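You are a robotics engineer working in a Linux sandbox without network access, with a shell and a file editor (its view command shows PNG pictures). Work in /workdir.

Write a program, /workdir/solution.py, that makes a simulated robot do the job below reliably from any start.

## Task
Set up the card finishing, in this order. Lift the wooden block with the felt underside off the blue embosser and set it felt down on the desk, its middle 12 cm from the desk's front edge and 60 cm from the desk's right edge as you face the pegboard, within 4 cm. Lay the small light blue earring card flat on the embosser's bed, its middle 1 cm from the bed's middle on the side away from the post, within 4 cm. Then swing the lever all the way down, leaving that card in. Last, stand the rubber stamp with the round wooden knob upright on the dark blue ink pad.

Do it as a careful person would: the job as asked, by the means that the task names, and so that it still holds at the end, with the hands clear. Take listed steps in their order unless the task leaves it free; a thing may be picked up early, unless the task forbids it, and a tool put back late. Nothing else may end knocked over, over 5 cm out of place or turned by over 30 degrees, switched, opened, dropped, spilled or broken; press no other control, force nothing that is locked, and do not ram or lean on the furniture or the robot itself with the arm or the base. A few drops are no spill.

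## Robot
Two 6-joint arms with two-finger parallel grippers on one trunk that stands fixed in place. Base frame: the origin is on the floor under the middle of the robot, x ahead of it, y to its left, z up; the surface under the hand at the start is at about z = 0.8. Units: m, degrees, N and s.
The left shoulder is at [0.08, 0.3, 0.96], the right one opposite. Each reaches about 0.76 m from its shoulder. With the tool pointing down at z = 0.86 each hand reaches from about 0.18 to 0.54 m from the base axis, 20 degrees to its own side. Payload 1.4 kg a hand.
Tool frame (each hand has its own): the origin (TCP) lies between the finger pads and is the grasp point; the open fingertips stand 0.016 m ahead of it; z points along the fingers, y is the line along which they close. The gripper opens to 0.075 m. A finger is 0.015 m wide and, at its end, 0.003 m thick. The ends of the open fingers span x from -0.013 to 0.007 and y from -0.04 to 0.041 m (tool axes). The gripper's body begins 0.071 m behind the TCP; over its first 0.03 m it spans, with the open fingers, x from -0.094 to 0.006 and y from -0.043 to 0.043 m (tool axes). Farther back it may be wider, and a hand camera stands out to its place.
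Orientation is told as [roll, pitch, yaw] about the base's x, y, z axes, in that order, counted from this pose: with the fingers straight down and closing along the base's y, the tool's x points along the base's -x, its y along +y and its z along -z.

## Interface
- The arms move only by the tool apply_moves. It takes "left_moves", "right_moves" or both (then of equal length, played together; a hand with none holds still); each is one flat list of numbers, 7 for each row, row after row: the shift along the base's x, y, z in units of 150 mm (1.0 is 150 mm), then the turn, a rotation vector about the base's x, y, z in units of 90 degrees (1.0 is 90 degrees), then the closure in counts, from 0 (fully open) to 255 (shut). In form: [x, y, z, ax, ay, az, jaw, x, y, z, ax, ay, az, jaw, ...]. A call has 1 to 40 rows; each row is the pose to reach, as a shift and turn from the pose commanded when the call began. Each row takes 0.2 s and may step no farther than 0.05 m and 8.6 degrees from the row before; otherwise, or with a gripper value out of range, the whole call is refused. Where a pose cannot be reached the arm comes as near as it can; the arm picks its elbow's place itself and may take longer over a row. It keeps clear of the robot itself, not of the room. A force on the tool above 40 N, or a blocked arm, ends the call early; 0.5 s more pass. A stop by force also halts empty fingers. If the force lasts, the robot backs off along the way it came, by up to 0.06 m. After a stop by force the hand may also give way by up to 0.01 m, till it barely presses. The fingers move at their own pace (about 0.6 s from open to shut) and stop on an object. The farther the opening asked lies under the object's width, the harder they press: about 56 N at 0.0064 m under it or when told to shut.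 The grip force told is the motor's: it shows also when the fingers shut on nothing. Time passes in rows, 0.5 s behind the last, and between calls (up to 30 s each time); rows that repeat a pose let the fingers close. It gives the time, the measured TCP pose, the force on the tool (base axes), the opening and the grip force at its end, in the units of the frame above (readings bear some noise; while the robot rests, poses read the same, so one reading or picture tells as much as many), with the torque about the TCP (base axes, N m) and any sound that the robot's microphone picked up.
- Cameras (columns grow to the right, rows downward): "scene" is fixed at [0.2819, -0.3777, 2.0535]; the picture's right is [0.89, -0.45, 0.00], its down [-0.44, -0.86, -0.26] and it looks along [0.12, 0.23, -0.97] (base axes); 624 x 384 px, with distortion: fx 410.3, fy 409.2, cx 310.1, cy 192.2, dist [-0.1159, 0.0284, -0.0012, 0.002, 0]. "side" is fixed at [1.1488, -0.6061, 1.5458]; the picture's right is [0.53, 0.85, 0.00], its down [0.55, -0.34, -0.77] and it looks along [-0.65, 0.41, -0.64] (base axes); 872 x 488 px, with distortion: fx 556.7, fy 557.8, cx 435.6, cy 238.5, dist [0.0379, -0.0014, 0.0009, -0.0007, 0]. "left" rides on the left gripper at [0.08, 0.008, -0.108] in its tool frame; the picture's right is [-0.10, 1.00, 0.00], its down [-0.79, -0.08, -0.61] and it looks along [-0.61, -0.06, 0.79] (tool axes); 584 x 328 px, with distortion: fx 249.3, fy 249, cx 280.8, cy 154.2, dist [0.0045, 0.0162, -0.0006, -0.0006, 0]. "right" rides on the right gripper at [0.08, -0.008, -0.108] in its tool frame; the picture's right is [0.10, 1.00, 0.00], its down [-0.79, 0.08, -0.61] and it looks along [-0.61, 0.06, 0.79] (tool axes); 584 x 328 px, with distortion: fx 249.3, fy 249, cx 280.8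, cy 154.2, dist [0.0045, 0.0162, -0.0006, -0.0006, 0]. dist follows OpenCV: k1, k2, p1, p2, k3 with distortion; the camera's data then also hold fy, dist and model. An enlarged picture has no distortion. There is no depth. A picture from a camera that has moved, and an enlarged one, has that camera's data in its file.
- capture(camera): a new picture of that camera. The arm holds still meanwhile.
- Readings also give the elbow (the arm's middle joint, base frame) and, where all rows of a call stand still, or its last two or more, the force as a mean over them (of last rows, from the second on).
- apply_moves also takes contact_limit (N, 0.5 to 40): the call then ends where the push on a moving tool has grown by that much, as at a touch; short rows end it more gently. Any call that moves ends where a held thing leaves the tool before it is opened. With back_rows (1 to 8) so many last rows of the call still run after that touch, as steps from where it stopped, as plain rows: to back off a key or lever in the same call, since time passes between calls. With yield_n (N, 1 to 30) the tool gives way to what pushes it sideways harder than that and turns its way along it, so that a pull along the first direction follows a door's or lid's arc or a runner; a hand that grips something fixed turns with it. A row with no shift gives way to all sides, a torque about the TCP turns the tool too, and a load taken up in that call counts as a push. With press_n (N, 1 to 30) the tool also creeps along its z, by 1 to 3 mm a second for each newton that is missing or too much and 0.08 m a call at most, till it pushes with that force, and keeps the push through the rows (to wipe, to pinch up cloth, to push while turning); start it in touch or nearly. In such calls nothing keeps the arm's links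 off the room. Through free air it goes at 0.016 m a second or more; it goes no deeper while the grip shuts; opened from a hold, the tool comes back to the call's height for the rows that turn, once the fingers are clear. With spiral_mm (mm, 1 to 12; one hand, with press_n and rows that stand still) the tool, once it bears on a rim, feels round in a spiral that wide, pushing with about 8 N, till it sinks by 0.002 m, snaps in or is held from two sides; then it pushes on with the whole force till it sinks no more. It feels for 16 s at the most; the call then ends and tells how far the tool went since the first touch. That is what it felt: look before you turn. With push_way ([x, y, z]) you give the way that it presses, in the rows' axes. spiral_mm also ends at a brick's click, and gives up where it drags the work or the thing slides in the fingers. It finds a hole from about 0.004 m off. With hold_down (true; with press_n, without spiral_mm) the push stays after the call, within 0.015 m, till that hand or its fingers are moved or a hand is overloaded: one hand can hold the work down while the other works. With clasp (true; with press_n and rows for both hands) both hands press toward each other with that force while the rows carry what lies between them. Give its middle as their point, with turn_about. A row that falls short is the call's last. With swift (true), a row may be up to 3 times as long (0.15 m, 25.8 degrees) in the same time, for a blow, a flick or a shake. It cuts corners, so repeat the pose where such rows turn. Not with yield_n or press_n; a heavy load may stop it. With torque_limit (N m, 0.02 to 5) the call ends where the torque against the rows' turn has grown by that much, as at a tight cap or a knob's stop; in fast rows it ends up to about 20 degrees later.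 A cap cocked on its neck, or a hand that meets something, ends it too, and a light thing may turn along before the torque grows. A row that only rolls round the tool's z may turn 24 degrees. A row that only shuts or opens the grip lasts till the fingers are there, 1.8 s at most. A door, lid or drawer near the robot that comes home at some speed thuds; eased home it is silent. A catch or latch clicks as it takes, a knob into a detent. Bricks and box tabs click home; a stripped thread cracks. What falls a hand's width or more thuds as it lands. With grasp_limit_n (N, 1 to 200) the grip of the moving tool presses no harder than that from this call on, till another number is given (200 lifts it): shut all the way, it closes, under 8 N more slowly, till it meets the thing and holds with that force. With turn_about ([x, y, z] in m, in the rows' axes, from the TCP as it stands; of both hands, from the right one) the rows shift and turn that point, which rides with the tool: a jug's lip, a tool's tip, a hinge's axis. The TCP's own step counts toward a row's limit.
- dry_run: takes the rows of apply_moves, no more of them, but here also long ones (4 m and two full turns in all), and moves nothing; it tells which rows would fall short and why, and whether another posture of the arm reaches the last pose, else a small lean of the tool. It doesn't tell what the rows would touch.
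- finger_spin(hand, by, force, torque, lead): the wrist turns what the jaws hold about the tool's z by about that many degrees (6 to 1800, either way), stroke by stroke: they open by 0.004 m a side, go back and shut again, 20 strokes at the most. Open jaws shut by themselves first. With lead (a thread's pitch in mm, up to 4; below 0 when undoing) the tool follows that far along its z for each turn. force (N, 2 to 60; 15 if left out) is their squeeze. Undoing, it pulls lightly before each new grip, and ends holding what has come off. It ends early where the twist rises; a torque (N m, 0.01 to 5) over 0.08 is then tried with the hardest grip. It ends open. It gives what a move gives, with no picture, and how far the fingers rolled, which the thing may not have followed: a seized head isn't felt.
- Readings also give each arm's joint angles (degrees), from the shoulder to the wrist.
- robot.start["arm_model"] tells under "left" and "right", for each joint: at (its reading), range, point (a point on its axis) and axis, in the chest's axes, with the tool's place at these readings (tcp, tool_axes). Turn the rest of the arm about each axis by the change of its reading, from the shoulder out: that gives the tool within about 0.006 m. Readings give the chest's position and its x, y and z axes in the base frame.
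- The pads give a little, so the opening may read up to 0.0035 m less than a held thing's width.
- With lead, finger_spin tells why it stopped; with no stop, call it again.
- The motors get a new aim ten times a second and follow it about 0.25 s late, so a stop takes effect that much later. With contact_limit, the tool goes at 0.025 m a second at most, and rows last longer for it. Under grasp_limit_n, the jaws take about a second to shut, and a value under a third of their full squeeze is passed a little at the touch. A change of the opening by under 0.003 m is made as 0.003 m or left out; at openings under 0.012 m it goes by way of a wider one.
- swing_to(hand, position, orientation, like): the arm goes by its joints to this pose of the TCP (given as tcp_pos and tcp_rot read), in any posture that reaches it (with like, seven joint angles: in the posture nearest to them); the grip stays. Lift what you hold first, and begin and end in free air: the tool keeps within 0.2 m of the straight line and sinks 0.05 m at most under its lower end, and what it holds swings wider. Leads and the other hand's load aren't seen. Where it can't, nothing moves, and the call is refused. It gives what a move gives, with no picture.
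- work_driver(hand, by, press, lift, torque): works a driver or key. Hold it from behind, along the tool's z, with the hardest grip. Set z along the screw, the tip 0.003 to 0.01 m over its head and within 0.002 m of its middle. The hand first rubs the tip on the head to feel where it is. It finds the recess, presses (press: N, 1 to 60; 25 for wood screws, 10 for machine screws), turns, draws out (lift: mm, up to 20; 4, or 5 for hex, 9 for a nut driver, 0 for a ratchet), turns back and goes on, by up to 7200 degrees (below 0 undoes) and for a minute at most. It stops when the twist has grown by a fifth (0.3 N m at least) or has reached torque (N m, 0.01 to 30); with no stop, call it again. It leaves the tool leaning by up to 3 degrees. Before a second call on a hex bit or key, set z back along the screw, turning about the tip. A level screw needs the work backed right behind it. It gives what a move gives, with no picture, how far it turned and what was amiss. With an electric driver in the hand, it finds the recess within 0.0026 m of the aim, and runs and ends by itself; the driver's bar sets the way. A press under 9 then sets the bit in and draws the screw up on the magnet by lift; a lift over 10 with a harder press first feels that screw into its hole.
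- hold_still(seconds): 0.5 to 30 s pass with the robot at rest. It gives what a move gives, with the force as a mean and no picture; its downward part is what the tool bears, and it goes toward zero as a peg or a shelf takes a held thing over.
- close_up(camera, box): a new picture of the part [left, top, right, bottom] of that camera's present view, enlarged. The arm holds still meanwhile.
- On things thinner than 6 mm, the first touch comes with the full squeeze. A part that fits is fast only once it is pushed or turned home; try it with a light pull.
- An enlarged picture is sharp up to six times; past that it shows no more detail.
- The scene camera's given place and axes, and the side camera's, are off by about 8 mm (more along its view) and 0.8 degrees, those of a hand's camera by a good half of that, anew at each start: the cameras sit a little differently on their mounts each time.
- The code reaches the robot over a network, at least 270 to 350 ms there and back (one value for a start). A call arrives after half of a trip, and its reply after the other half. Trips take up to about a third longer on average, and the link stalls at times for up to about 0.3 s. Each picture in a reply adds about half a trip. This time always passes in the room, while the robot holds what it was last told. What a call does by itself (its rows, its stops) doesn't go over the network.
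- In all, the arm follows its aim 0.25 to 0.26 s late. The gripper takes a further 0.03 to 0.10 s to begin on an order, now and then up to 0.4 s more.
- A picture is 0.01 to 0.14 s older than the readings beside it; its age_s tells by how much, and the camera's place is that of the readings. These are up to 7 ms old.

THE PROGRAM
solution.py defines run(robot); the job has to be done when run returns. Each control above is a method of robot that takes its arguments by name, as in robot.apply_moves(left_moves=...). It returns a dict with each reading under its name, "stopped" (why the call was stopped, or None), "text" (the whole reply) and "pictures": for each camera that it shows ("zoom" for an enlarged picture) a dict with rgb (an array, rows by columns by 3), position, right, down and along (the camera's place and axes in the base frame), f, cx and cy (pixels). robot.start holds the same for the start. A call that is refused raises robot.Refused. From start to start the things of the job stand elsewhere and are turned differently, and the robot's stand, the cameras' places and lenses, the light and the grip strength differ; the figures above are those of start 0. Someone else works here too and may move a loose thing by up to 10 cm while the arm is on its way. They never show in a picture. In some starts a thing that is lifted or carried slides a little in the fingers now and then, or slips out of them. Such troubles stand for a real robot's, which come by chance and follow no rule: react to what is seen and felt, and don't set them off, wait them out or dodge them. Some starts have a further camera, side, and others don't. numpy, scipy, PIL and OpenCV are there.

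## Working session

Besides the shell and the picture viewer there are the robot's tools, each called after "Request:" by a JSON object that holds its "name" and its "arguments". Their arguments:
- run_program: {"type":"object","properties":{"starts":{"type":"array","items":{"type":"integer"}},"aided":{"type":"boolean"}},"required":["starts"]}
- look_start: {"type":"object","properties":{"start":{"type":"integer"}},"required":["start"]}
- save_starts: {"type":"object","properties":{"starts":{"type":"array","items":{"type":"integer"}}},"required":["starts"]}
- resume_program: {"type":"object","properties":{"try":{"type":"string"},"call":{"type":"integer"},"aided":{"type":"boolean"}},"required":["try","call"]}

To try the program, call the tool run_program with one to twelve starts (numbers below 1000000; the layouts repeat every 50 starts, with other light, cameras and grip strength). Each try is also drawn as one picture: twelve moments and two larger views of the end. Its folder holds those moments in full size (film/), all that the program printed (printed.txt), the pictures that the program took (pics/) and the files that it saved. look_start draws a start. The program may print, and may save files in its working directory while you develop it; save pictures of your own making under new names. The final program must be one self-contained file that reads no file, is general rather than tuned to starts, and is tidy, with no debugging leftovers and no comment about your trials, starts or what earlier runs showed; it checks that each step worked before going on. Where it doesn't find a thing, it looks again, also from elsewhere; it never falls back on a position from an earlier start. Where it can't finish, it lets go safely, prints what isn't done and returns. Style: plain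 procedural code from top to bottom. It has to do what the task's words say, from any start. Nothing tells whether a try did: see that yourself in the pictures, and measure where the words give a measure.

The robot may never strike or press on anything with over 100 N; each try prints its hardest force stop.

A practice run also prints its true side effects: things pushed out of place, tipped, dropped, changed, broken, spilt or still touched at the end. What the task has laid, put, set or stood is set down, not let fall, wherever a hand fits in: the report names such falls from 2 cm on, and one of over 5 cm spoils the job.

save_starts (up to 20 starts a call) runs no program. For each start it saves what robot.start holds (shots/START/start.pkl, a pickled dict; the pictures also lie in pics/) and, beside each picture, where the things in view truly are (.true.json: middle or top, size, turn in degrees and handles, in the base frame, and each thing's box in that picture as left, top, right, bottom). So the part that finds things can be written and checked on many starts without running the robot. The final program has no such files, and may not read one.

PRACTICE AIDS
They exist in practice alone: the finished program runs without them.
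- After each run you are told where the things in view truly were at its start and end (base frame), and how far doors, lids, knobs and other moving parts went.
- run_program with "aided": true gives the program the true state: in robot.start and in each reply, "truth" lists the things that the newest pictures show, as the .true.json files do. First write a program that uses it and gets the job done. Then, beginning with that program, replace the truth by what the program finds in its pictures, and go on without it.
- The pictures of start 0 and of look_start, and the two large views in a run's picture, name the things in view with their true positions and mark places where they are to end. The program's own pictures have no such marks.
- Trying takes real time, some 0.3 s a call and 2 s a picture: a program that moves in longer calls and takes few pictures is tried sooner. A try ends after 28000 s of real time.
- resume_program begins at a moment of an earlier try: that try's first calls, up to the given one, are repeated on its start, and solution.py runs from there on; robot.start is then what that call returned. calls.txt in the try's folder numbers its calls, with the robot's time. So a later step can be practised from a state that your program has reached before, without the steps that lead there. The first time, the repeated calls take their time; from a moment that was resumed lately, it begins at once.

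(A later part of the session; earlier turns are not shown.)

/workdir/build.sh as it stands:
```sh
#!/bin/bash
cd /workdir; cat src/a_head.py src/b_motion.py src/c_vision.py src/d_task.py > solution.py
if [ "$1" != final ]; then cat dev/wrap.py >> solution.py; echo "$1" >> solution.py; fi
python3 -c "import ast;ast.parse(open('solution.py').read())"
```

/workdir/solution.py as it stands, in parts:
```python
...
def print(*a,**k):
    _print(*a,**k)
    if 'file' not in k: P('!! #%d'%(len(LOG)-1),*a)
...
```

```bash
cd /workdir && cat src/d_task.py
```

```text
# ---------------------------------------------------------------- finding things

def capture(camera):
    return read_colours(call('capture', camera=camera)['pictures'][camera], camera)


def enlarged(picture, point):
    """A new picture of the part round a point. It is exposed for that part, so less of it is washed out."""
    half = np.array([110, 62])
    middle = np.clip(project(picture, point), half, np.array(picture['rgb'].shape[1::-1]) - half)
    reply = call('close_up', camera=picture['camera'], box=[int(v) for v in (*(middle - half), *(middle + half))])
    return read_colours(reply['pictures']['zoom'], picture['camera'])


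def front_x(y):
    point, way = world['front']
    return point[0] + (y - point[1]) * way[0] / way[1]


def read_layout():
    """Finds the things in the fixed camera's last picture."""
    picture = dict(world['scene'], position=world['scene']['position'] + world['shift'])
    middle = np.array([front_x(0) + 0.19, 0, DESK_Z])
    world['embosser'] = locate(picture, 'embosser', middle, (0.16, 0.4))
    world['block'] = world['embosser'] and locate(picture, 'block', placed(world['embosser'], BED_Z * UP), 0.08)
    if not world['block'] or box_distance(world['block']['at'], ['embosser']) > 0.005:
        world['block'] = locate(picture, 'block', middle - [0, 0.25, 0], (0.17, 0.22))
    world['pad'] = locate(unhidden(picture, 'pad'), 'pad', middle, (0.19, 0.55))
    world['stamp'] = locate(unhidden(picture, 'stamp'), 'stamp', middle + [0, 0.2, 0], (0.17, 0.3))
    world['card'] = locate(unhidden(picture, 'card'), 'card', middle - [0.02, 0.25, 0], (0.18, 0.45))


def seek(name):
    """Looks for a thing with the hands' cameras if the fixed one has missed it; gives it or None."""
    for hand, y in (('right', -0.12), ('left', 0.2), ('right', -0.45)):
        if not world[name]:
            travel(hand, np.array([front_x(y), y, DESK_Z + 0.22]), down(0, 3))
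            middle = np.array([front_x(y) + 0.16, y, DESK_Z])
            world[name] = locate(unhidden(capture(hand), name), name, middle, (0.16, 0.22))
            park(hand)
    return world[name]


def overview():
    """A picture of the fixed camera with the arms out of the way."""
    for hand in ('left', 'right'):
        park(hand)
    world['scene'] = capture('scene')
    return world['scene']


def survey(*needed):
    """Looks over the desk and makes sure of the needed things."""
    overview()
    read_layout()
    for name in needed:
        seek(name)
        known(name)


def known(name):
    if not world.get(name):
        raise RuntimeError(f'no sight of the {name}' + (' edge' if name in ('front', 'right') else ''))
    return world[name]


def look(hand, name, reach=0.12, height_doubt=0.008):
    """Finds a thing with the hand's camera, near where it was last seen; gives it and the picture."""
    near = known(name)['at']
    for _ in range(3):      # the exposure varies from picture to picture
        picture = capture(hand)
        found = locate(unhidden(picture, name), name, near, reach, height_doubt)
        if name == 'embosser' and not (found and found['agree'] > 0.68):
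            found = locate_tilted(picture, name, near) or found
        if name == 'card' and not (found and found['agree'] > 0.9):
            found = best_of([found, locate(unhidden(enlarged(picture, near), name), name, near, reach, height_doubt)])
        if found:
            break
    world[name] = found
    return known(name), picture


def unmoved(name):
    """Whether the fixed camera shows a thing where it stood after it was put in its place."""
    return name in stood and apart(world[name]['at'], stood[name]) < 0.01


def look_at_embosser():
    post = known('embosser')['at'] + [-0.07, -0.08, 0.1]
    rot = choose('right', [post], [down(50, lean) for lean in (15, 25, 35)], OPEN, OBSTACLES, 0.05)
    travel('right', post - 0.05 * rot[:, 2], rot)
    grip('right', OPEN)
    return look('right', 'embosser')


def close_in(hand, name, grasp_pose, back=0.08):
    """Looks at a thing from behind its grasp pose till the hand stands in line with it; gives that pose."""
    thing = known(name)
    position, rot = grasp_pose(thing)
    travel(hand, position - back * rot[:, 2], rot)
    for attempt in range(4):
        before, thing = thing, look(hand, name)[0]
        shift, twist = thing['at'] - before['at'], half_turn(thing['yaw'] - before['yaw'])
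        if attempt and apart(thing['at'], before['at']) < 0.012 and abs(twist) < 8:
            return position + shift, turn([0, 0, twist]) @ rot
        position, rot = grasp_pose(thing)
        here = pose(hand)[0]
        if np.linalg.norm(np.cross(position - here, rot[:, 2])) > 0.025:
            rise(hand, here[2] + 0.03)
            travel(hand, position - back * rot[:, 2], rot)
        else:
            move(hand, position - 0.6 * back * rot[:, 2], rot)
    raise RuntimeError(f'the {name} does not hold still')


def check_front_edge(hand):
    """From before the desk, the fixed camera takes the lower rim of the top for its edge."""
    (point, way), y = world['front'], world['embosser']['at'][1] - 0.3
    for inside in (0.085, 0.12):
        travel(hand, np.array([front_x(y) + inside, y, DESK_Z + 0.06]), down(-90))
        edge = desk_edge(capture(hand), np.array([front_x(y + 0.06), y + 0.06, DESK_Z]), way, 0.16, 0.05)
        if edge:
            break
    if edge and (edge[0] - point) @ np.cross(UP, way) > 0.008:
        world['front'] = edge[0], way


def check_right_edge(hand):
    """So far out, neither the first sight of the edge nor a close look is exact; their blend is better than both."""
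    inward = np.cross(UP, world['front'][1])
    for y in (-0.6, -0.68):
        if not world['right']:
            travel(hand, np.array([front_x(y) + 0.03, y, DESK_Z + 0.2]), down(-50, 10))
            world['right'] = desk_edge(capture(hand), np.array([front_x(y) + 0.02, -0.88, DESK_Z]), inward, 0.3, 0.2)
    point = known('right')[0]
    corner = point + inward * (inward @ (world['front'][0] - point))
    post = corner + [0.07, 0.05, 0.06]
    for lean in range(0, 55, 5):
        rot = down(bearing(hand, post), lean) @ turn([0, 0, -90])
        if fits(hand, [post], rot, OPEN, OBSTACLES, 0):
            travel(hand, post, rot)
            edge = desk_edge(capture(hand), corner + 0.005 * inward, inward, 0.16, 0.08)
            if edge:
                world['right'] = 0.6 * point + 0.4 * edge[0], inward
            return


def look_round():
    """Finds the desk's edges, and lines the fixed camera up with the right hand's."""
    world['shift'] = np.zeros(3)
    picture = overview()
    world['front'] = desk_edge(picture, np.array([0.3, 0.6, DESK_Z]), heading(-90), 1.3, 0.2)
    point, way = known('front')
    right = desk_edge(picture, np.array([front_x(-0.85) + 0.02, -0.85, DESK_Z]), np.cross(UP, way), 0.35, 0.3)
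    survey('embosser')
    seen = world['embosser']['at']
    shift = (look_at_embosser()[0]['at'] - seen) * [1, 1, 0]
    if np.linalg.norm(shift) > 0.06:
        raise RuntimeError('the embosser has been moved')
    world['shift'], world['front'] = shift, (point + shift, way)
    world['right'] = right and (right[0] + shift, right[1])
    read_layout()
    check_front_edge('right')
    check_right_edge('right')


def take(hand, name, position, rot, width):
    """Grasps a thing and notes where it can be put back."""
    move(hand, position, rot, step=0.01, within=0.004)
    grip(hand, 0, force=30)
    if not holds(hand, width):
        raise RuntimeError(f'the fingers missed the {name}')
    origin[hand] = pose(hand)


def release(hand, opening):
    origin.pop(hand, None)
    grip(hand, opening)


# ---------------------------------------------------------------- the block

def block_goal():
    """12 cm from the desk's front edge and 60 cm from its right edge."""
    point, way = world['front']
    return point + way * (way @ (world['right'][0] - point) - 0.6) + 0.12 * np.cross(UP, way)


def block_grasp(block):
    yaw = half_turn(block['yaw'] - 60) + 60
    level = DESK_Z + BED_Z * (box_distance(at_height(block['at'], DESK_Z + 0.005), ['embosser']) < 0.005)
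    for flip, lean in itertools.product((0, -180), (45, 50, 55, 30, 15, 0)):
        rot = down(yaw + flip, lean)
        offset = 0.027 * UP + 0.007 * rot[:, 0] * [1, 1, 0]
        if fits('right', [at_height(block['at'], level) + offset], rot, 0.065, ['embosser', 'stamp']):
            return block['at'] + offset, rot
    raise RuntimeError('no way to get the hand to the block')


def carry_block(position, rot):
    hand, goal = 'right', block_goal()
    take(hand, 'block', position, rot, 0.039)
    stood.pop('block', None)
    offset = pose(hand)[0] - world['block']['at']
    twist = next((twist for twist in (0, 30, -30, 60, -60, 90, -90)
                  if solve(hand, goal + offset, turn([0, 0, twist]) @ rot)[1] > 5), 0)
    target, target_rot = goal + turn([0, 0, twist]) @ offset, turn([0, 0, twist]) @ rot
    lifted = at_height(pose(hand)[0], target[2] + 0.036)
    move(hand, lifted, rot, step=0.008, within=0.005)
    via = way_round(lifted, target, ['pad', 'stamp'], 0.055)
    move(hand, at_height(via, lifted[2]), target_rot, step=0.02)
    move(hand, target + 0.024 * UP, target_rot, step=0.015, within=0.005)
    set_down(hand, target, target_rot)
    release(hand, 0.065)


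def block_in_place():
    if apart(world['block']['at'], block_goal()) < 0.025:
        stood.setdefault('block', world['block']['at'])
    return unmoved('block')


def move_block():
    survey('embosser', 'block')
    if block_in_place():
        return
    if world['card'] and apart(world['card']['at'], block_goal()) < 0.075:
        slide_card_near_edge()
        survey('embosser', 'block')
    from_afar = world['block']['at']
    grip('right', 0.065)
    position, rot = close_in('right', 'block', block_grasp)
    if apart(world['block']['at'], block_goal()) < 0.012:      # seen from close by, it is there after all
        stood['block'] = from_afar
    else:
        carry_block(position, rot)
    survey('block')
    if not block_in_place():
        raise RuntimeError('the block is not at its place')


# ---------------------------------------------------------------- the card

PINCH_Y = -0.6      # beside the robot, where the right hand has room in front of the desk


def pad_on(point, rot):
    """The TCP that brings the lowest spot of the shut fingertips to a point."""
    return point - rot @ (TIP + [0.002, 0, 0])


def drag(hand, point, shift, rot, within):
    """Presses the shut fingertips lightly on a point of the card and draws it along."""
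    press = dict(hold=0, press_n=3, push_way=[0, 0, -1])
    move(hand, pad_on(point, rot) + 0.008 * UP, rot, step=0.012, within=0.004)
    start_aim = aim[hand][0]
    try:
        play(hand, [aim[hand]] * 8, **press)
        start = fingertip(hand)
        if abs(start[2] - point[2]) > 0.015:
            raise RuntimeError('the fingertips did not land on the card')
        for gain in (1, 0.7, 0.7, 0.7, 0.7, 0.7, 0.7):
            left = (start + shift - fingertip(hand)) * [1, 1, 0]
            if np.linalg.norm(left) < within:
                break
            play(hand, line(hand, aim[hand][0] + gain * left, aim[hand][1], 0.015), **press)
        slack = start_aim + (fingertip(hand) - start) * [1, 1, 0]
        play(hand, line(hand, slack + 0.006 * UP, aim[hand][1], 0.015), hold=0)
    finally:
        play(hand, line(hand, aim[hand][0] + 0.07 * UP, aim[hand][1], 0.02), hold=0)
        reset_aim(hand)


def fingertip(hand):
    position, rot = pose(hand)
    return position + rot @ TIP


def slide_card_near_edge():
    """The card is too thin to be picked off the desk, so it is first slid to the front edge."""
    hand = 'right'
    grip(hand, 0)
    for _ in range(14):
        card = known('card')['at']
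        goal = np.array([front_x(PINCH_Y) + 0.05, PINCH_Y, card[2]])
        leg = way_round(card, goal, OBSTACLES, 0.055) - card
        longest = 0.08 if apart(card, shoulder(hand)) > 0.53 else 0.25      # far out, the hand has to lean low
        ahead = card + leg * longest / max(np.linalg.norm(leg), longest)
        stations = np.linspace(card, ahead, 4) + 0.016 * UP
        yaws = (0, -30, 30, 60, 90) if card[1] > -0.4 else (-45, 0)
        orientations = [down(yaw, lean) for yaw in yaws for lean in range(0, 50, 8)]
        try:
            rot = choose(hand, stations, orientations, 0, OBSTACLES)
        except RuntimeError:
            rot = choose(hand, stations[[0, -1]], orientations, 0, ['embosser', 'stamp'])
        travel(hand, pad_on(card, rot) - 0.06 * rot[:, 2], rot)
        seen = look(hand, 'card')[0]['at']
        if abs(seen[1] - goal[1]) < 0.025 and seen[0] < goal[0] + 0.025:
            return
        if apart(seen, card) < 0.03 and in_reach(hand, seen + 0.016 * UP, rot):
            shift = ahead - at_height(seen, ahead[2])
            drag(hand, seen - 0.006 * shift / np.linalg.norm(shift), shift, rot, 0.012)
            world['card']['at'] = seen + shift
    raise RuntimeError('the card does not follow the fingers')


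def get_card_ready():
    """Slides the card aside while the desk is still clear of the block."""
    survey('embosser', 'card')
    slide_card_near_edge()


def slide_card_over_edge():
    """Slides the card till a part of it juts out; gives how far inside the edge its middle lies."""
    lean = world['view lean'] = 20 - world.get('view lean', 20)      # each new attempt views it past another glare
    hand, rot = 'right', down(-90, lean)
    grip(hand, 0)
    for _ in range(6):
        near = known('card')['at']
        travel(hand, np.array([front_x(near[1]) + 0.08, near[1] + 0.02, DESK_Z]) - 0.08 * rot[:, 2], rot)
        card, picture = look(hand, 'card')
        if abs(card['at'][1] - PINCH_Y) > 0.045:
            raise RuntimeError('the card has been moved')
        behind = np.array([front_x(card['at'][1]), card['at'][1] + 0.09, card['at'][2]])
        edge = desk_edge(without(levelled(picture, card['tilt']), 'card'), behind, heading(-90), 0.22, 0.04)
        if edge is None:
            raise RuntimeError("the desk's edge is not in sight")
        inward = np.cross(UP, edge[1])
        inside = (card['at'] - edge[0]) @ inward
        extent = ((placed(card, SHAPES['card'][0][1]) - card['at']) @ inward).max()
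        wanted = np.clip(extent - 0.019, 0.006, 0.011)
        if inside < wanted + 0.0035:
            return inside
        shift = -inward * (inside - wanted if inside < 0.06 else inside - 0.035)
        drag(hand, card['at'] + 0.009 * inward, shift, rot, 0.002)
        card['at'] = card['at'] + shift
    raise RuntimeError('the card does not come over the edge')


def pinch_card(inside):
    """Takes the jutting part by its faces; gives the card's corners in the tool frame."""
    hand = 'right'
    yaw = np.interp(front_x(PINCH_Y), (0.24, 0.34), (0, 10))      # keeps the wrist within its range
    rot = sideways(yaw, 12)
    grip(hand, 0.036)
< truncated lines 346-458 >
...le(hand, tip, yaw, angle):
    """The orientation for pushing on the lever at this angle: the fingers close along it.

    The hand leans as little as it can across the handle's ridge; while the
    load is still light, it gains reach by leaning along the ridge instead.
    """
    side = np.sign(shoulder(hand)[1])
    cant = np.interp(angle, (0, 30), (18, -3))
    roll = min(90, side * (bearing(hand, tip + [0, 0.047 * side, 0]) - yaw) + 108 + 0.35 * cant)
    for lean in range(0, 45):
        rot = turn([0, 0, yaw]) @ turn([0, -lean, 0]) @ turn([-side * cant, 0, 0]) @ down(side * roll)
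        angles, room = solve(hand, tip + 0.008 * UP - rot @ TIP, rot)
        if room > 0 and angles[3] > 30:
            return rot
    raise RuntimeError('the lever is out of reach')


def pushing(hand, tip, rot, force):
    """The pose to command, so far beyond the real one that the soft joints push with this force."""
    angles = solve(hand, tip - rot @ TIP, rot)[0]
    _, _, axes, points = chain(hand, angles)
    return chain(hand, angles + np.degrees(np.cross(axes, tip - points) @ force / STIFFNESS))[:2]


def reach_handle(hand, inward):
    """Brings the fingertips down astride the handle's ridge, by so much nearer to the post."""
    ridge = placed(world['embosser'], RIDGE)
    rot = over_handle(hand, ridge + 0.04 * UP, world['embosser']['yaw'], 0)
    travel(hand, ridge + 0.04 * UP - rot @ TIP, rot)
    for height in (0.02, 0.012, -0.005):
        embosser, _ = look(hand, 'embosser', 0.12 if height > 0.015 else 0.02)
        ridge = placed(embosser, RIDGE + [inward, 0, 0])
        rot = over_handle(hand, ridge + max(height, 0.012) * UP, embosser['yaw'], 0)
        move(hand, ridge + height * UP - rot @ TIP, rot, step=0.008, within=0.002 if height > 0 else None)


def stroke(hand, arm, *legs):
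    """Pushes on the lever at the end of an arm from its pivot, through legs from one force and angle to another.

    Gives the angle reached, and how far the fingertips have slid outward along the arm.
    """
    yaw = world['embosser']['yaw']
    pivot, axis = placed(world['embosser'], PIVOT), heading(yaw - 90)
    path = []
    for force, angle in np.vstack([np.linspace(*leg) for leg in legs]):
        tip = pivot + turn(angle * axis) @ arm
        way = turn(np.interp(angle, (0, 30), (-4, 1)) * axis) @ -UP
        path.append(pushing(hand, tip, over_handle(hand, tip, yaw, angle), force * way))
    play(hand, line(hand, *path[0], 0.012) + path[1:], hold=1)
    offset = fingertip(hand) + SAG * force * UP - pivot
    offset -= (offset - arm) @ axis * axis
    return (np.degrees(np.arctan2(np.cross(arm, offset) @ axis, arm @ offset)),
            np.linalg.norm(offset) - np.linalg.norm(arm))


def seat_fingers(hand):
    """Wedges the fingertips lightly on the ridge; gives the arm from the lever's pivot to them."""
    inward = INWARD
    for _ in range(5):
        reach_handle(hand, inward)
        embosser = world['embosser']
        pivot, ridge = placed(embosser, PIVOT), placed(embosser, RIDGE)
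        angle, _ = stroke(hand, fingertip(hand) - pivot, [(2, 0), (8, 0), 7])
        arm, wedged = fingertip(hand) + SAG * 8 * UP - pivot, now[hand + '_gripper_force'] > 0.8
        beyond = (fingertip(hand) - ridge) @ heading(embosser['yaw'])
        with contextlib.suppress(RuntimeError):      # ease off, or the robot takes the handle for a held thing
            stroke(hand, arm, [(4, 0), (-1, 0), 3])
        if wedged and angle < 8:
            return arm
        inward += -0.003 if beyond > 0 else 0.003
        leave_lever(hand)
    raise RuntimeError('the fingertips find no seat on the handle')


def press_lever(hand, arm):
    """Swings the lever in one stroke, pushes harder till it gives no more, and lets it come back."""
    angle, slid = stroke(hand, arm, [(1, 0), (15, 0), 7], [(16, 0), (26, 45), 27], [(26, 45), (26, 45), 2])
    before, force = 0, 26
    while np.linalg.norm(now[hand + '_contact_force']) < 29:      # from a harder push the robot backs off by itself
        if angle > 56 or slid < -0.035 or now[hand + '_contact_force'][2] < 10:
            raise RuntimeError('the fingertips slid off the handle')
        if angle < before + 0.7 and angle > DOWN or force > 35:
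            stroke(hand, arm, [(force, 45), (21, 45), 6], [(21, 44), (12, 0), 24], [(10, 0), (-3, 0), 6])
            break
        try:
            before, (angle, slid) = angle, stroke(hand, arm, [(force, 45), (force + 2.5, 45), 3])
        except RuntimeError as stop:
            if 'blocked' in str(stop):                            # the arm has given all it has
                break
            raise
        force += 2.5
    if angle < DOWN:
        raise RuntimeError('the lever does not go all the way down')


def leave_lever(hand):
    clear = placed(world['embosser'], RIDGE)[2] + 0.05
    reset_aim(hand)
    with contextlib.suppress(RuntimeError):      # the robot stops once if it took the handle for a held thing
        rise(hand, clear)
    rise(hand, clear)


def swing_lever():
    """Two fingertips astride the handle's ridge push nearly straight down, so the embosser can't slide."""
    if not world['card in']:
        lay_card()
    survey('embosser')
    hand = 'left' if world['embosser']['at'][1] > 0.025 else 'right'
    grip(hand, ASTRIDE)
    try:
        press_lever(hand, seat_fingers(hand))
    finally:
        leave_lever(hand)
    park('left')
    see_card_on_bed()
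    if not world['card in']:
        raise RuntimeError('the card has been shifted')


# ---------------------------------------------------------------- the stamp

KNOB_Z, PAD_Z = 0.062, 0.015
LYING_KNOB = np.array([0.023, 0.0, 0.018])      # in the toppled stamp's own frame
SHALLOW = 0.007      # the lying knob is held so much nearer to the fingertips, which keeps them off the desk


def stamp_has_toppled(hand):
    """Only a close look tells a lying stamp from a standing one."""
    near = at_height(world['stamp']['at'] if world['stamp'] else world['stamp carried'], DESK_Z)
    yaw = bearing(hand, near)
    post = near + 0.13 * UP - 0.06 * heading(yaw)
    travel(hand, post, choose(hand, [post], [down(yaw, lean) for lean in (0, 10, 20, 30)], 0.055, [], 0))
    picture = unhidden(capture(hand), 'stamp')
    standing, lying = (locate(picture, name, near, 0.12) for name in ('stamp', 'toppled stamp'))
    world['stamp'], world['toppled stamp'] = standing, lying
    return lying and lying is best_of([standing, lying])


def toppled_grasp(stamp):
    """The more the fingers point toward the lying stamp's foot, the less they have to lean once it stands."""
    knob = placed(stamp, LYING_KNOB)
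    orientations = [rot for lean in (40, 30, 15, 0, -15, -30)
                    for rot in (down(stamp['yaw'] + 180, lean), down(stamp['yaw'], -lean))]
    rot = choose('left', [knob], orientations, 0.055, ['embosser', 'pad'])
    return knob - SHALLOW * rot[:, 2], rot


def turn_toppled_stamp(hand):
    """Stands the stamp up on the desk; where the wrist can't do that, it turns the knob toward the robot first."""
    position, rot = close_in(hand, 'toppled stamp', toppled_grasp)
    stamp = world['toppled stamp']
    upright = turn(90 * heading(stamp['yaw'] - 90)) @ rot
    side = np.sign(heading(stamp['yaw']) @ heading(bearing(hand, position) + 90))
    ends = [(stamp['at'] + KNOB_Z * UP, turn([0, 0, twist]) @ upright)
            for twist in sorted(range(-120, 121, 30), key=abs)]
    ends += [(placed(dict(stamp, yaw=stamp['yaw'] + twist), LYING_KNOB), turn([0, 0, twist]) @ rot)
             for twist in side * np.array([120, 90, 60, 30])]
    for knob, target_rot in ends:
        target = knob - SHALLOW * target_rot[:, 2]
        if fits(hand, [target], target_rot, 0.055, ['embosser', 'pad']):
            break
    else:
        raise RuntimeError('no way to turn the toppled stamp')
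    take(hand, 'stamp', position, rot, 0.03)
    move(hand, at_height(position, target[2] + 0.03), rot, step=0.01)
    swing(hand, target + 0.03 * UP, target_rot)
    move(hand, target + 0.012 * UP, target_rot, step=0.008, within=0.004)
    set_down(hand, target, target_rot)
    release(hand, 0.055)
    rise(hand, DESK_Z + 0.13)
    world['stamp'] = stamp


def stamp_grasp(stamp):
    """A pose to take the knob in, from which the hand can also line the stamp up with the pad."""
    knob, over_pad = stamp['at'] + KNOB_Z * UP, at_height(known('pad')['at'], DESK_Z + PAD_Z + KNOB_Z)
    twist = half_turn(world['pad']['yaw'] - stamp['yaw'])
    middle = (bearing('left', knob) + bearing('left', over_pad) - twist) / 2
    for lean, change in itertools.product(range(10, 55, 8), (0, 20, -20, 40, -40)):
        rot = down(middle + change, lean)
        if (fits('left', [knob], rot, 0.055, ['embosser'])
                and fits('left', [over_pad], turn([0, 0, twist]) @ rot, 0.055, ['embosser'])):
            return knob, rot
    raise RuntimeError('no way to carry the stamp to the pad')


def see_stamp_and_pad(hand, stamp):
    """Finds both in one picture, the stamp near where it should be; either may come out as None."""
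    picture = capture(hand)
    world['stamp'] = stamp
    return (locate(unhidden(picture, 'stamp'), 'stamp', stamp['at'], 0.03),
            locate(unhidden(picture, 'pad'), 'pad', world['pad']['at'], 0.12))


def stamp_on_pad(hand):
    stamp, pad = see_stamp_and_pad(hand, world['stamp'])
    return stamp and pad and all(np.abs((stamp['at'] - pad['at']) @ turn([0, 0, pad['yaw']]))[:2] < (0.018, 0.014))


def carry_stamp(hand):
    """Brings the held stamp over the pad, upright and in line with it; gives the pose that stands it there."""
    (here, rot), stamp, pad = pose(hand), world['stamp'], world['pad']
    foot, yaw = rot.T @ (stamp['at'] - here), stamp['yaw']
    height = here[2] + 0.013 + PAD_Z * (apart(stamp['at'], pad['at']) > 0.03)
    move(hand, at_height(here, height), rot, step=0.008)
    aside = 0
    for _ in range(6):
        twist = half_turn(pad['yaw'] - yaw)
        if abs(twist) > 70 and solve(hand, at_height(pad['at'], height), turn([0, 0, twist]) @ rot)[1] < 2:
            twist -= 180 * np.sign(twist)
        via = way_round(pose(hand)[0], at_height(pad['at'], height), ['embosser'], 0.04)
        if apart(via, pad['at']) > 0.05:
            move(hand, via, turn([0, 0, twist / 2]) @ rot, step=0.02)
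        rot, yaw = turn([0, 0, twist]) @ rot, yaw + twist
        short = rot @ [0, aside, 0.045]      # from so much short of the pad, the camera sees both its ends
        move(hand, at_height(pad['at'] - short - rot @ foot, height), rot, step=0.02, within=0.004)
        here = pose(hand)[0]
        stamp, seen = see_stamp_and_pad(hand, dict(at=here + rot @ foot, yaw=yaw))
        if not seen and not aside:           # the stamp may hide it
            aside = 0.05 * np.sign(rot[:, 1] @ (world['embosser']['at'] - pad['at']))
            continue
        world['pad'] = seen
        pad = known('pad')
        leaning = False
        if stamp:      # it may have slid in the fingers; a small lean rights itself when they open
            lean = np.r_[pad['tilt'] - stamp['tilt'], 0]
            leaning = (stamp['agree'] > 0.85 and np.linalg.norm(lean) > 10
                       and in_reach(hand, here + short * [1, 1, 0], turn(lean) @ rot))
            rot = turn(lean * leaning) @ rot
            foot, yaw = rot.T @ (stamp['at'] - here), stamp['yaw']
        if apart(here + rot @ foot, pad['at'] - short) < 0.015 and not leaning:
            return pad['at'] + PAD_Z * UP - rot @ foot, rot
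    raise RuntimeError('the stamp does not line up with the pad')


def put_stamp_on_pad(hand, position, rot):
    world['stamp carried'] = (position + world['pad']['at']) / 2      # the middle of its way
    take(hand, 'stamp', position, rot, 0.03)
    target, rot = carry_stamp(hand)
    move(hand, at_height(target, pose(hand)[0][2]), rot, step=0.008, within=0.003)
    set_down(hand, target, rot)
    release(hand, 0.055)
    rise(hand, pose(hand)[0][2] + 0.045)
    world['stamp'] = dict(at=world['pad']['at'] + PAD_Z * UP, yaw=world['pad']['yaw'])


def stand_stamp():
    hand = 'left'
    survey('embosser')
    if world['stamp'] and unmoved('stamp'):
        return
    seek('pad')
    grip(hand, 0.055)
    for _ in range(4):
        if not ('stamp carried' in world and stamp_has_toppled(hand)):
            break
        turn_toppled_stamp(hand)
    seek('stamp')
    position, rot = close_in(hand, 'stamp', stamp_grasp)
    if not (apart(world['stamp']['at'], world['pad']['at']) < 0.04 and stamp_on_pad(hand)):
        put_stamp_on_pad(hand, position, rot)
        if not stamp_on_pad(hand):
            raise RuntimeError('the stamp does not stand on the pad')
    survey('stamp')
    stood['stamp'] = world['stamp']['at']


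# ---------------------------------------------------------------- the job

def let_go():
    """After trouble: puts back what a hand still holds, and takes the hands up."""
    for hand in ('left', 'right'):
        try:
            reset_aim(hand)
            if hand in origin:
                position, rot = origin[hand]
                move(hand, at_height(position, max(position[2], pose(hand)[0][2])), rot, step=0.02)
                set_down(hand, position, rot)
        except (RuntimeError, robot.Refused) as trouble:
            print(f'While letting go: {trouble}')
        try:
            if now[hand + '_finger_gap'] > 0.012 or hand in origin:
                release(hand, min(now[hand + '_finger_gap'] + 0.025, OPEN))
            rise(hand, DESK_Z + 0.13)
        except (RuntimeError, robot.Refused) as trouble:
            print(f'While letting go: {trouble}')


def succeeds(step, attempts):
    for _ in range(attempts):
        try:
            step()
            return True
        except (RuntimeError, robot.Refused) as trouble:
            print(f'{step.__name__}: {trouble}')
            let_go()
    return False


def set_up(given):
    global robot
    robot = given
    for state in (now, aim, jaw, origin, white, mount, world, stood):
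        state.clear()
    now.update(robot.start)
    for hand in ('left', 'right'):
        aim[hand], jaw[hand] = pose(hand), OPEN
    for camera, picture in robot.start['pictures'].items():
        white[camera] = desk_colour(picture['rgb'])
        read_colours(picture, camera)


def run(given):
    set_up(given)
    steps = [(look_round, 'find the things'), (get_card_ready, "slide the card to the desk's edge"),
             (move_block, 'set the block on the desk'), (lay_card, 'lay the card on the bed'),
             (swing_lever, 'swing the lever down'), (stand_stamp, 'stand the stamp on the ink pad'),
             (lay_card, 'make sure of the card'), (move_block, 'make sure of the block'),
             (stand_stamp, 'make sure of the stamp')]
    while steps and succeeds(steps[0][0], 7):
        steps.pop(0)
    succeeds(survey, 2)
    print('Not done: ' + ', '.join(words for _, words in steps) if steps else 'All done.')
```

```bash
cd /workdir && sed -n 340,462p src/d_task.py
```

```text
def pinch_card(inside):
    """Takes the jutting part by its faces; gives the card's corners in the tool frame."""
    hand = 'right'
    yaw = np.interp(front_x(PINCH_Y), (0.24, 0.34), (0, 10))      # keeps the wrist within its range
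    rot = sideways(yaw, 12)
    grip(hand, 0.036)
    travel(hand, known('card')['at'] + [-0.04, 0, 0.11], rot)
    for height in (0.075, None):
        card, picture = look(hand, 'card', 0.07, 0.02)
        corners = placed(card, SHAPES['card'][0][1])
        jut = np.maximum(card['at'][0] - inside - corners[:, 0], 0) + 1e-6
        target = card['at'] + [-inside - 0.017, 0, 0.006]
        target[1] = np.average(corners[:, 1], weights=jut)
        if height:
            rot = turn([*np.clip(card['tilt'], -7, 7), 0]) @ rot
            move(hand, target + [-0.015, 0, height], rot)
    move(hand, target + [-0.04, 0, 0.045], rot)
    move(hand, target - 0.035 * heading(yaw), rot, step=0.012, within=0.004)
    move(hand, target, rot, step=0.006, within=0.003)
    grip(hand, 0, force=20)
    for _ in range(3):
        if now[hand + '_finger_gap'] > 0.004:                     # a fingertip has caught on the desk
            move(hand, pose(hand)[0] - 0.002 * heading(yaw), rot, step=0.002)
    origin[hand] = target + [0.075, 0, 0.012], sideways(yaw, 40)
    held = (corners - at_height(pose(hand)[0], card['at'][2])) @ sideways(yaw, 0)
    move(hand, target + [0.005, 0, 0.018], rot, step=0.006)
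    move(hand, target + [0.06, 0, 0.035], sideways(yaw, 25), step=0.012)
    return held


def put_card_on_bed(held):
    hand, dip = 'right', 30
    length = held[:, 2].max()
    spot = placed(world['embosser'], CARD_SPOT)
    carry_z = DESK_Z + 0.028 + length * np.sin(np.radians(45))
    block = known('block')['at']
    move(hand, np.array([front_x(PINCH_Y) + 0.14, PINCH_Y + 0.04, carry_z]), sideways(-5, 45), step=0.02)
    move(hand, np.array([block[0] + 0.07, block[1] - 0.05, carry_z]), sideways(15, 45), step=0.025)
    yaw = world['embosser']['yaw'] + 42
    move(hand, at_height(spot + [-0.035, -0.09, 0], carry_z + 0.005), sideways(yaw, 38), step=0.02)
    embosser, _ = look(hand, 'embosser')
    level = turn([*embosser['tilt'], 0])
    flat = held.mean(axis=0) @ sideways(yaw, 0).T
    far_end = placed(embosser, CARD_SPOT) - flat + length * heading(yaw)
    rot = sideways(yaw, dip)
    target = far_end - length * rot[:, 2]
    move(hand, target - 0.03 * heading(yaw) + 0.012 * UP, level @ rot, step=0.012)
    move(hand, target + 0.008 * UP, level @ rot, step=0.008, within=0.004)
    move(hand, target - 0.002 * UP, level @ rot, step=0.004)
    release(hand, 0.022)
    tip = fingertip(hand)
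    steep = level @ sideways(yaw, 55)
    move(hand, tip - 0.028 * heading(yaw) + 0.003 * UP - steep @ TIP, steep, step=0.004)
    world['card'] = dict(at=placed(embosser, CARD_SPOT), yaw=0)
    rise(hand, DESK_Z + 0.11)


def see_card_on_bed():
    """Gives the card if it lies on the bed, and notes whether it is in, at its spot."""
    embosser, picture = look_at_embosser()
    card = card_on_plate(picture, embosser) or card_on_plate(enlarged(picture, embosser['at']), embosser)
    world['card in'] = card and apart(card['at'], placed(embosser, CARD_SPOT)) < 0.033
    return card


def nudge_card(card):
    """Slides the card on the bed toward its spot, with whichever hand gets past the post."""
    seen = world['embosser']['at']
    shift = (placed(world['embosser'], CARD_SPOT) - card['at']) * [1, 1, 0]
    shift *= 1 - 0.008 / np.linalg.norm(shift)
    point = card['at'] - [0.005, 0, 0]
    stations = [at_height(station, DESK_Z + BED_Z + 0.016) for station in (point, point + shift)]
    for dip, (hand, side), yaw in itertools.product((50, 40), (('right', 1), ('left', -1)), (40, 20, 0)):
        rot = sideways(side * yaw, dip, side)
        if fits(hand, stations, rot, 0, OBSTACLES, 0.06):
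            break
    else:
        raise RuntimeError('no way to get a hand to the card')
    park('left' if hand == 'right' else 'right')
    grip(hand, 0)
    travel(hand, pad_on(point, rot) - 0.06 * rot[:, 2], rot)
    drag(hand, point + look(hand, 'embosser', 0.03)[0]['at'] - seen, shift, rot, 0.005)
    park('left')


def card_on_bed():
    """Whether the card is on the bed; if it lies well off its spot there, it is first slid to it."""
    for _ in range(4):
        card = see_card_on_bed()
        if not card or world['card in']:
            return bool(card)
        nudge_card(card)
    raise RuntimeError('the card does not come to its spot on the bed')


def lay_card():
    survey('embosser', 'block')
    if (world.get('card lifted') or not world['card']) and card_on_bed():
        return
    seek('card')
    slide_card_near_edge()
    move_block()      # in case it has been shifted
    seek('card')
    inside = slide_card_over_edge()
    world['card lifted'] = True
    put_card_on_bed(pinch_card(inside))
    if not card_on_bed():
        raise RuntimeError('the card is not on the bed')


# ---------------------------------------------------------------- the lever

INWARD = 0.002       # the aim lies on the post's side of the ridge, where a miss doesn't slide off the lever
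ASTRIDE = 0.008      # the opening with which the fingertips sit astride the handle's ridge
DOWN = 40.5          # the least angle that the readings give for the lever at its stop
SAG = 0.00022        # by how many metres a newton the readings overrate a push downward


def over_handle(hand, tip, yaw, angle):
    """The orientation for pushing on the lever at this angle: the fingers close along it.

    The hand leans as little as it can across the handle's ridge; while the
    load is still light, it gains reach by leaning along the ridge instead.
```

```bash
cd /workdir && cat dev/wrap.py; cat dev/acc.py; ls; ls runs 2>/dev/null | tail -5
```

```text
# ================= dev wrapper
import functools, pickle, time, traceback, os
np.set_printoptions(precision=4, suppress=True, linewidth=220)
LOG=[]; TR={}; _f=open('log.txt','w'); STATE=[]
def P(*a): print(*a,file=_f,flush=True)
NAMES={'card':'earring card','block':'felt wiping block','pad':'ink pad','stamp':'rubber stamp','embosser':'card embosser'}
def mm(v): return '['+' '.join('%.0f'%(x*1e3) for x in v)+']'
def tru(n):
    t=TR.get(NAMES[n]); return '' if not t else '%s%s y%.0f t%s'%(n,mm(t['centre']),t['yaw'],t.get('tilt'))
_call=call
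def call(control,**k):
    o=_call(control,**k); TR.update({t['name']:t for t in o.get('truth') or []})
    LOG.append((control,k,o))
    if o.get('stopped'): P('#%d STOPPED'%(len(LOG)-1),o['stopped'])
    if 'pictures' in o and o['pictures']: k['tag']=CUR[0]; k['mount']=dict(mount); k['world']={a:(dict(b) if isinstance(b,dict) else b) for a,b in world.items() if a!='scene'}
    return o
CUR=['']
def _wrap(name,after,before=None):
    f=globals()[name]
    @functools.wraps(f)
    def g(*a,**k):
        if before: before(*a,**k)
        r=f(*a,**k)
        if after: after(r,*a,**k)
        return r
    globals()[name]=g
def _mv(r,hand,position,rot,*a,**k):
    p,R=pose(hand); P(' #%d move'%(len(LOG)-1),mm(position),'err',mm(p-position),'%.0f'%np.linalg.norm(turn_vector(R@rot.T)),'*' if k.get('within') else '', tru(HELD[0]) if HELD[0] and now[hand+'_gripper_force']>4 else '')
HELD=['']
def _loc(r,picture,name,near,*a,**k):
    t=TR.get(NAMES[name.split()[-1]]); e=''
    if t and r: e='err '+mm(r['at']-np.r_[t['centre'][:2],t['foot_top_z'][0]])+' yaw %.0f'%half_turn(r['yaw']-t['yaw']-(90 if name in('card','embosser') else 0))
    if picture['camera']!='scene' or not r or r['agree']<.7 or (t and apart(r['at'],t['centre'])>.035): P(' #%d %s sees %s'%(len(LOG)-1,picture['camera'],name),'NONE' if not r else '%s y%.0f tilt %.0f %.0f a%.2f v%.2f %s'%(mm(r['at']),r['yaw'],*r['tilt'],r['agree'],r['visible'],e))
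    LOG[-1][1].setdefault('found',[]).append((name,r and dict(r),np.array(near)))
def _step(n):
    def b(*a,**k):
        CUR[0]=n; P('== %s #%d t=%.0f'%(n,len(LOG)-1,now['clock']),*[x for x in a if np.isscalar(x)]); HELD[0]={'move_block':'block','pinch_card':'card','put_card_on_bed':'card','stand_stamp':'stamp','turn_toppled_stamp':'stamp'}.get(n,'')
        STATE.append((n,len(LOG)-1,pickle.dumps(dict(clock=now['clock'],aim=aim,jaw=jaw,origin=origin,stood=stood,white=white,mount=mount,world={a:b for a,b in world.items() if a!='scene'},args=a))))
    return b
_wrap('move',_mv); _wrap('locate',_loc)
_wrap('grip',lambda r,h,o,*a,**k:P(' #%d grip %.3f ->'%(len(LOG)-1,o),now[h+'_finger_gap'],now[h+'_gripper_force'],tru(HELD[0]) if HELD[0] else ''))
_wrap('drag',lambda r,h,p,s,*a:P(' #%d drag'%(len(LOG)-1),mm(p),mm(s),tru('card')))
_wrap('travel',lambda r,h,p,R:P(' #%d travel'%(len(LOG)-1),h,mm(p),'err',mm(pose(h)[0]-p),'q',np.round(joints(h)).astype(int)))
def levlog(h):
    t=TR.get('embosser lever',{}); return '| #%d true %s %s F %s dq %s g %.1f %.0f'%(len(LOG)-1,t.get('now'),mm(t.get('pivot',[0,0])[:2]),np.round(now[h+'_contact_force']).astype(int),np.round(solve(h,*aim[h])[0]-joints(h)).astype(int)[[3,4,5]],now[h+'_finger_gap']*1e3,now[h+'_gripper_force'])
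_wrap('stroke',lambda r,h,*a:P('   push',mm(fingertip(h)),'ang %.1f slid %.1f'%(r[0],r[1]*1e3),levlog(h)))
_wrap('press_lever',lambda r,*a:P('   REACHED',r))
_wrap('card_on_plate',lambda r,p,e:P(' #%d card on plate'%(len(LOG)-1),r and (mm(r['at']-placed(e,CARD_SPOT)),r['yaw']),tru('card'),tru('embosser')))
_wrap('desk_edge',lambda r,p,s,w,*a:P(' #%d edge'%(len(LOG)-1),p['camera'],'RIGHT' if abs(w[0])>.7 else 'front',r and mm(r[0]),'true',mm(np.add(TR['desk front']['top'],[-.14,-.8,0])) if 'desk front' in TR else ''))
_wrap('check_right_edge',lambda r,h:P(' #%d goal'%(len(LOG)-1),mm(block_goal())),lambda h:P(' first right',world['right'] and mm(world['right'][0])))
_print=print
def print(*a,**k):
    _print(*a,**k)
    if 'file' not in k: P('!! #%d'%(len(LOG)-1),*a)
for n in [n for n in ('look_round','get_card_ready','lay_card','card_on_bed','move_block','slide_card_near_edge','slide_card_over_edge','pinch_card','put_card_on_bed','swing_lever','stand_stamp','let_go','nudge_card','turn_toppled_stamp') if n in globals()]: _wrap(n,None,_step(n))
_run=run
def run(given):
    LOG.append(('start',{},given.start)); TR.update({t['name']:t for t in given.start.get('truth') or []})
    try:
        if 'RESUME' in globals():
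            src,n,steps=RESUME; global robot; import glob
            Ds=[pickle.load(open(f,'rb')) for f in glob.glob('/workdir/runs/%s*/state.pkl'%src)]
            C=[(D,pickle.loads(x[2])) for D in Ds for x in D['state'] if x[0]==n]
            D,s=min(C,key=lambda c:abs(c[1].get('clock',0)-given.start['clock']) if 'clock' in c[1] else np.abs(np.subtract(c[1]['world']['embosser']['at'][:2],(TR.get('card embosser') or TR.get('embosser lever'))['centre'][:2])).sum())
            robot=given; now.update(given.start)
            for k in('arm_model','chest position','chest axes'): given.start[k]=D['start'][k]
            for k in('aim','jaw','origin','stood','white','mount','world'): globals()[k].update(s.get(k,{}))
            ARGS=s['args']; exec(steps,globals(),{'ARGS':ARGS})
        elif 'ONLY' in globals():
            set_up(given); exec(ONLY,globals())
        else: _run(given)
    except Exception: P(traceback.format_exc()[-600:]); print('FAILED')
    finally:
        P('END t=%.0f'%now['clock'],*[tru(n) for n in NAMES])
        pickle.dump(dict(state=STATE,start={k:given.start[k] for k in('arm_model','chest position','chest axes')}),open('state.pkl','wb'))
        for c,k,o in LOG:
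            for p in (o.get('pictures') or {}).values(): p['rgb']=cv2.imencode('.png',p['rgb'])[1]
        pickle.dump(LOG,open('log.pkl','wb'))
# end accuracy per run against the truth
exec(open('/workdir/dev/rp.py').read())
import re
for d in sorted(sum([glob.glob('/workdir/runs/%s*'%a) for a in sys.argv[1:]],[])):
    try: L=load(d.split('/')[-1])
    except Exception as e: continue
    T0={t['name']:t for t in L[0][2].get('truth') or []}; T={}
    for n,k,o in L: T.update({t['name']:t for t in o.get('truth') or []})
    if not T0: continue
    T0={**T,**T0}
    top=T0['desk front']['top']; goal=np.array([top[0]-.02,top[1]-.2])
    W=[k['world'] for n,k,o in L if 'world' in k][-1]; world.clear(); world.update(W)
    try: eg=block_goal()[:2]-goal
    except Exception: eg=np.zeros(2)
    fb=[r for n,k,o in L for nm,r,_ in k.get('found',[]) if nm=='block' and r and k.get('camera')=='scene']
    b=np.array(T['felt wiping block']['centre'][:2]); bed=np.array(T['embosser bed']['top'][:2]); c=np.array(T['earring card']['centre'][:2])
    pad=T['ink pad']; st=T['rubber stamp']; so=(np.r_[np.subtract(st['centre'],pad['centre'])[:2],0])@turn([0,0,pad['yaw']])
    lev=max(t['now'] for n,k,o in L for t in o.get('truth') or [] if t['name']=='embosser lever')
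    print(d.split('/')[-1].ljust(13),'block',mm(b-goal).ljust(9),'goal est',mm(eg).ljust(9),'seen off',mm(fb[-1]['at'][:2]-goal-eg).ljust(9),'| card',mm(c-bed+[.01,0]).ljust(9),'emb',mm(bed-T0['embosser bed']['top'][:2]).ljust(8),'lev %.1f'%lev,'| stamp',mm(so[:2]).ljust(9),'dyaw %.0f'%half_turn(st['yaw']-pad['yaw']),'z %.0f'%(st['centre'][2]*1e3),'t %.0f'%[o['clock'] for n,k,o in L if 'clock' in o][-1])
build.sh
dev
pics
runs
shots
solution.py
src
src_bak_039
src_bak_055
src_bak_060
start0
063_start189
063_start200
063_start201
063_start202
064_start187
```

```bash
cd /workdir && ./build.sh "" && tail -3 solution.py && python3 - <<'E'
import ast,re
src=open('/workdir/solution.py').read().split('# ================= dev wrapper')[0]
t=ast.parse(src)
names=[n.name for n in t.body if isinstance(n,ast.FunctionDef)]
for n in t.body:
    if isinstance(n,ast.Assign):
        for x in ast.walk(n.targets[0]):
            if isinstance(x,ast.Name): names.append(x.id)
for n in names:
    if len(re.findall(r'\b'+n+r'\b',src))<2: print('unused',n)
# unused locals / args
for f in ast.walk(t):
    if isinstance(f,ast.FunctionDef):
        st={x.id for x in ast.walk(f) if isinstance(x,ast.Name) and isinstance(x.ctx,ast.Store)}|{a.arg for a in f.args.args}
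        ld={x.id for x in ast.walk(f) if isinstance(x,ast.Name) and isinstance(x.ctx,ast.Load)}
        u=st-ld-{'_'}
        if u: print(f.name,u)
E
```

```text
            for p in (o.get('pictures') or {}).values(): p['rgb']=cv2.imencode('.png',p['rgb'])[1]
        pickle.dump(LOG,open('log.pkl','wb'))

unused run
pinch_card {'picture'}
```

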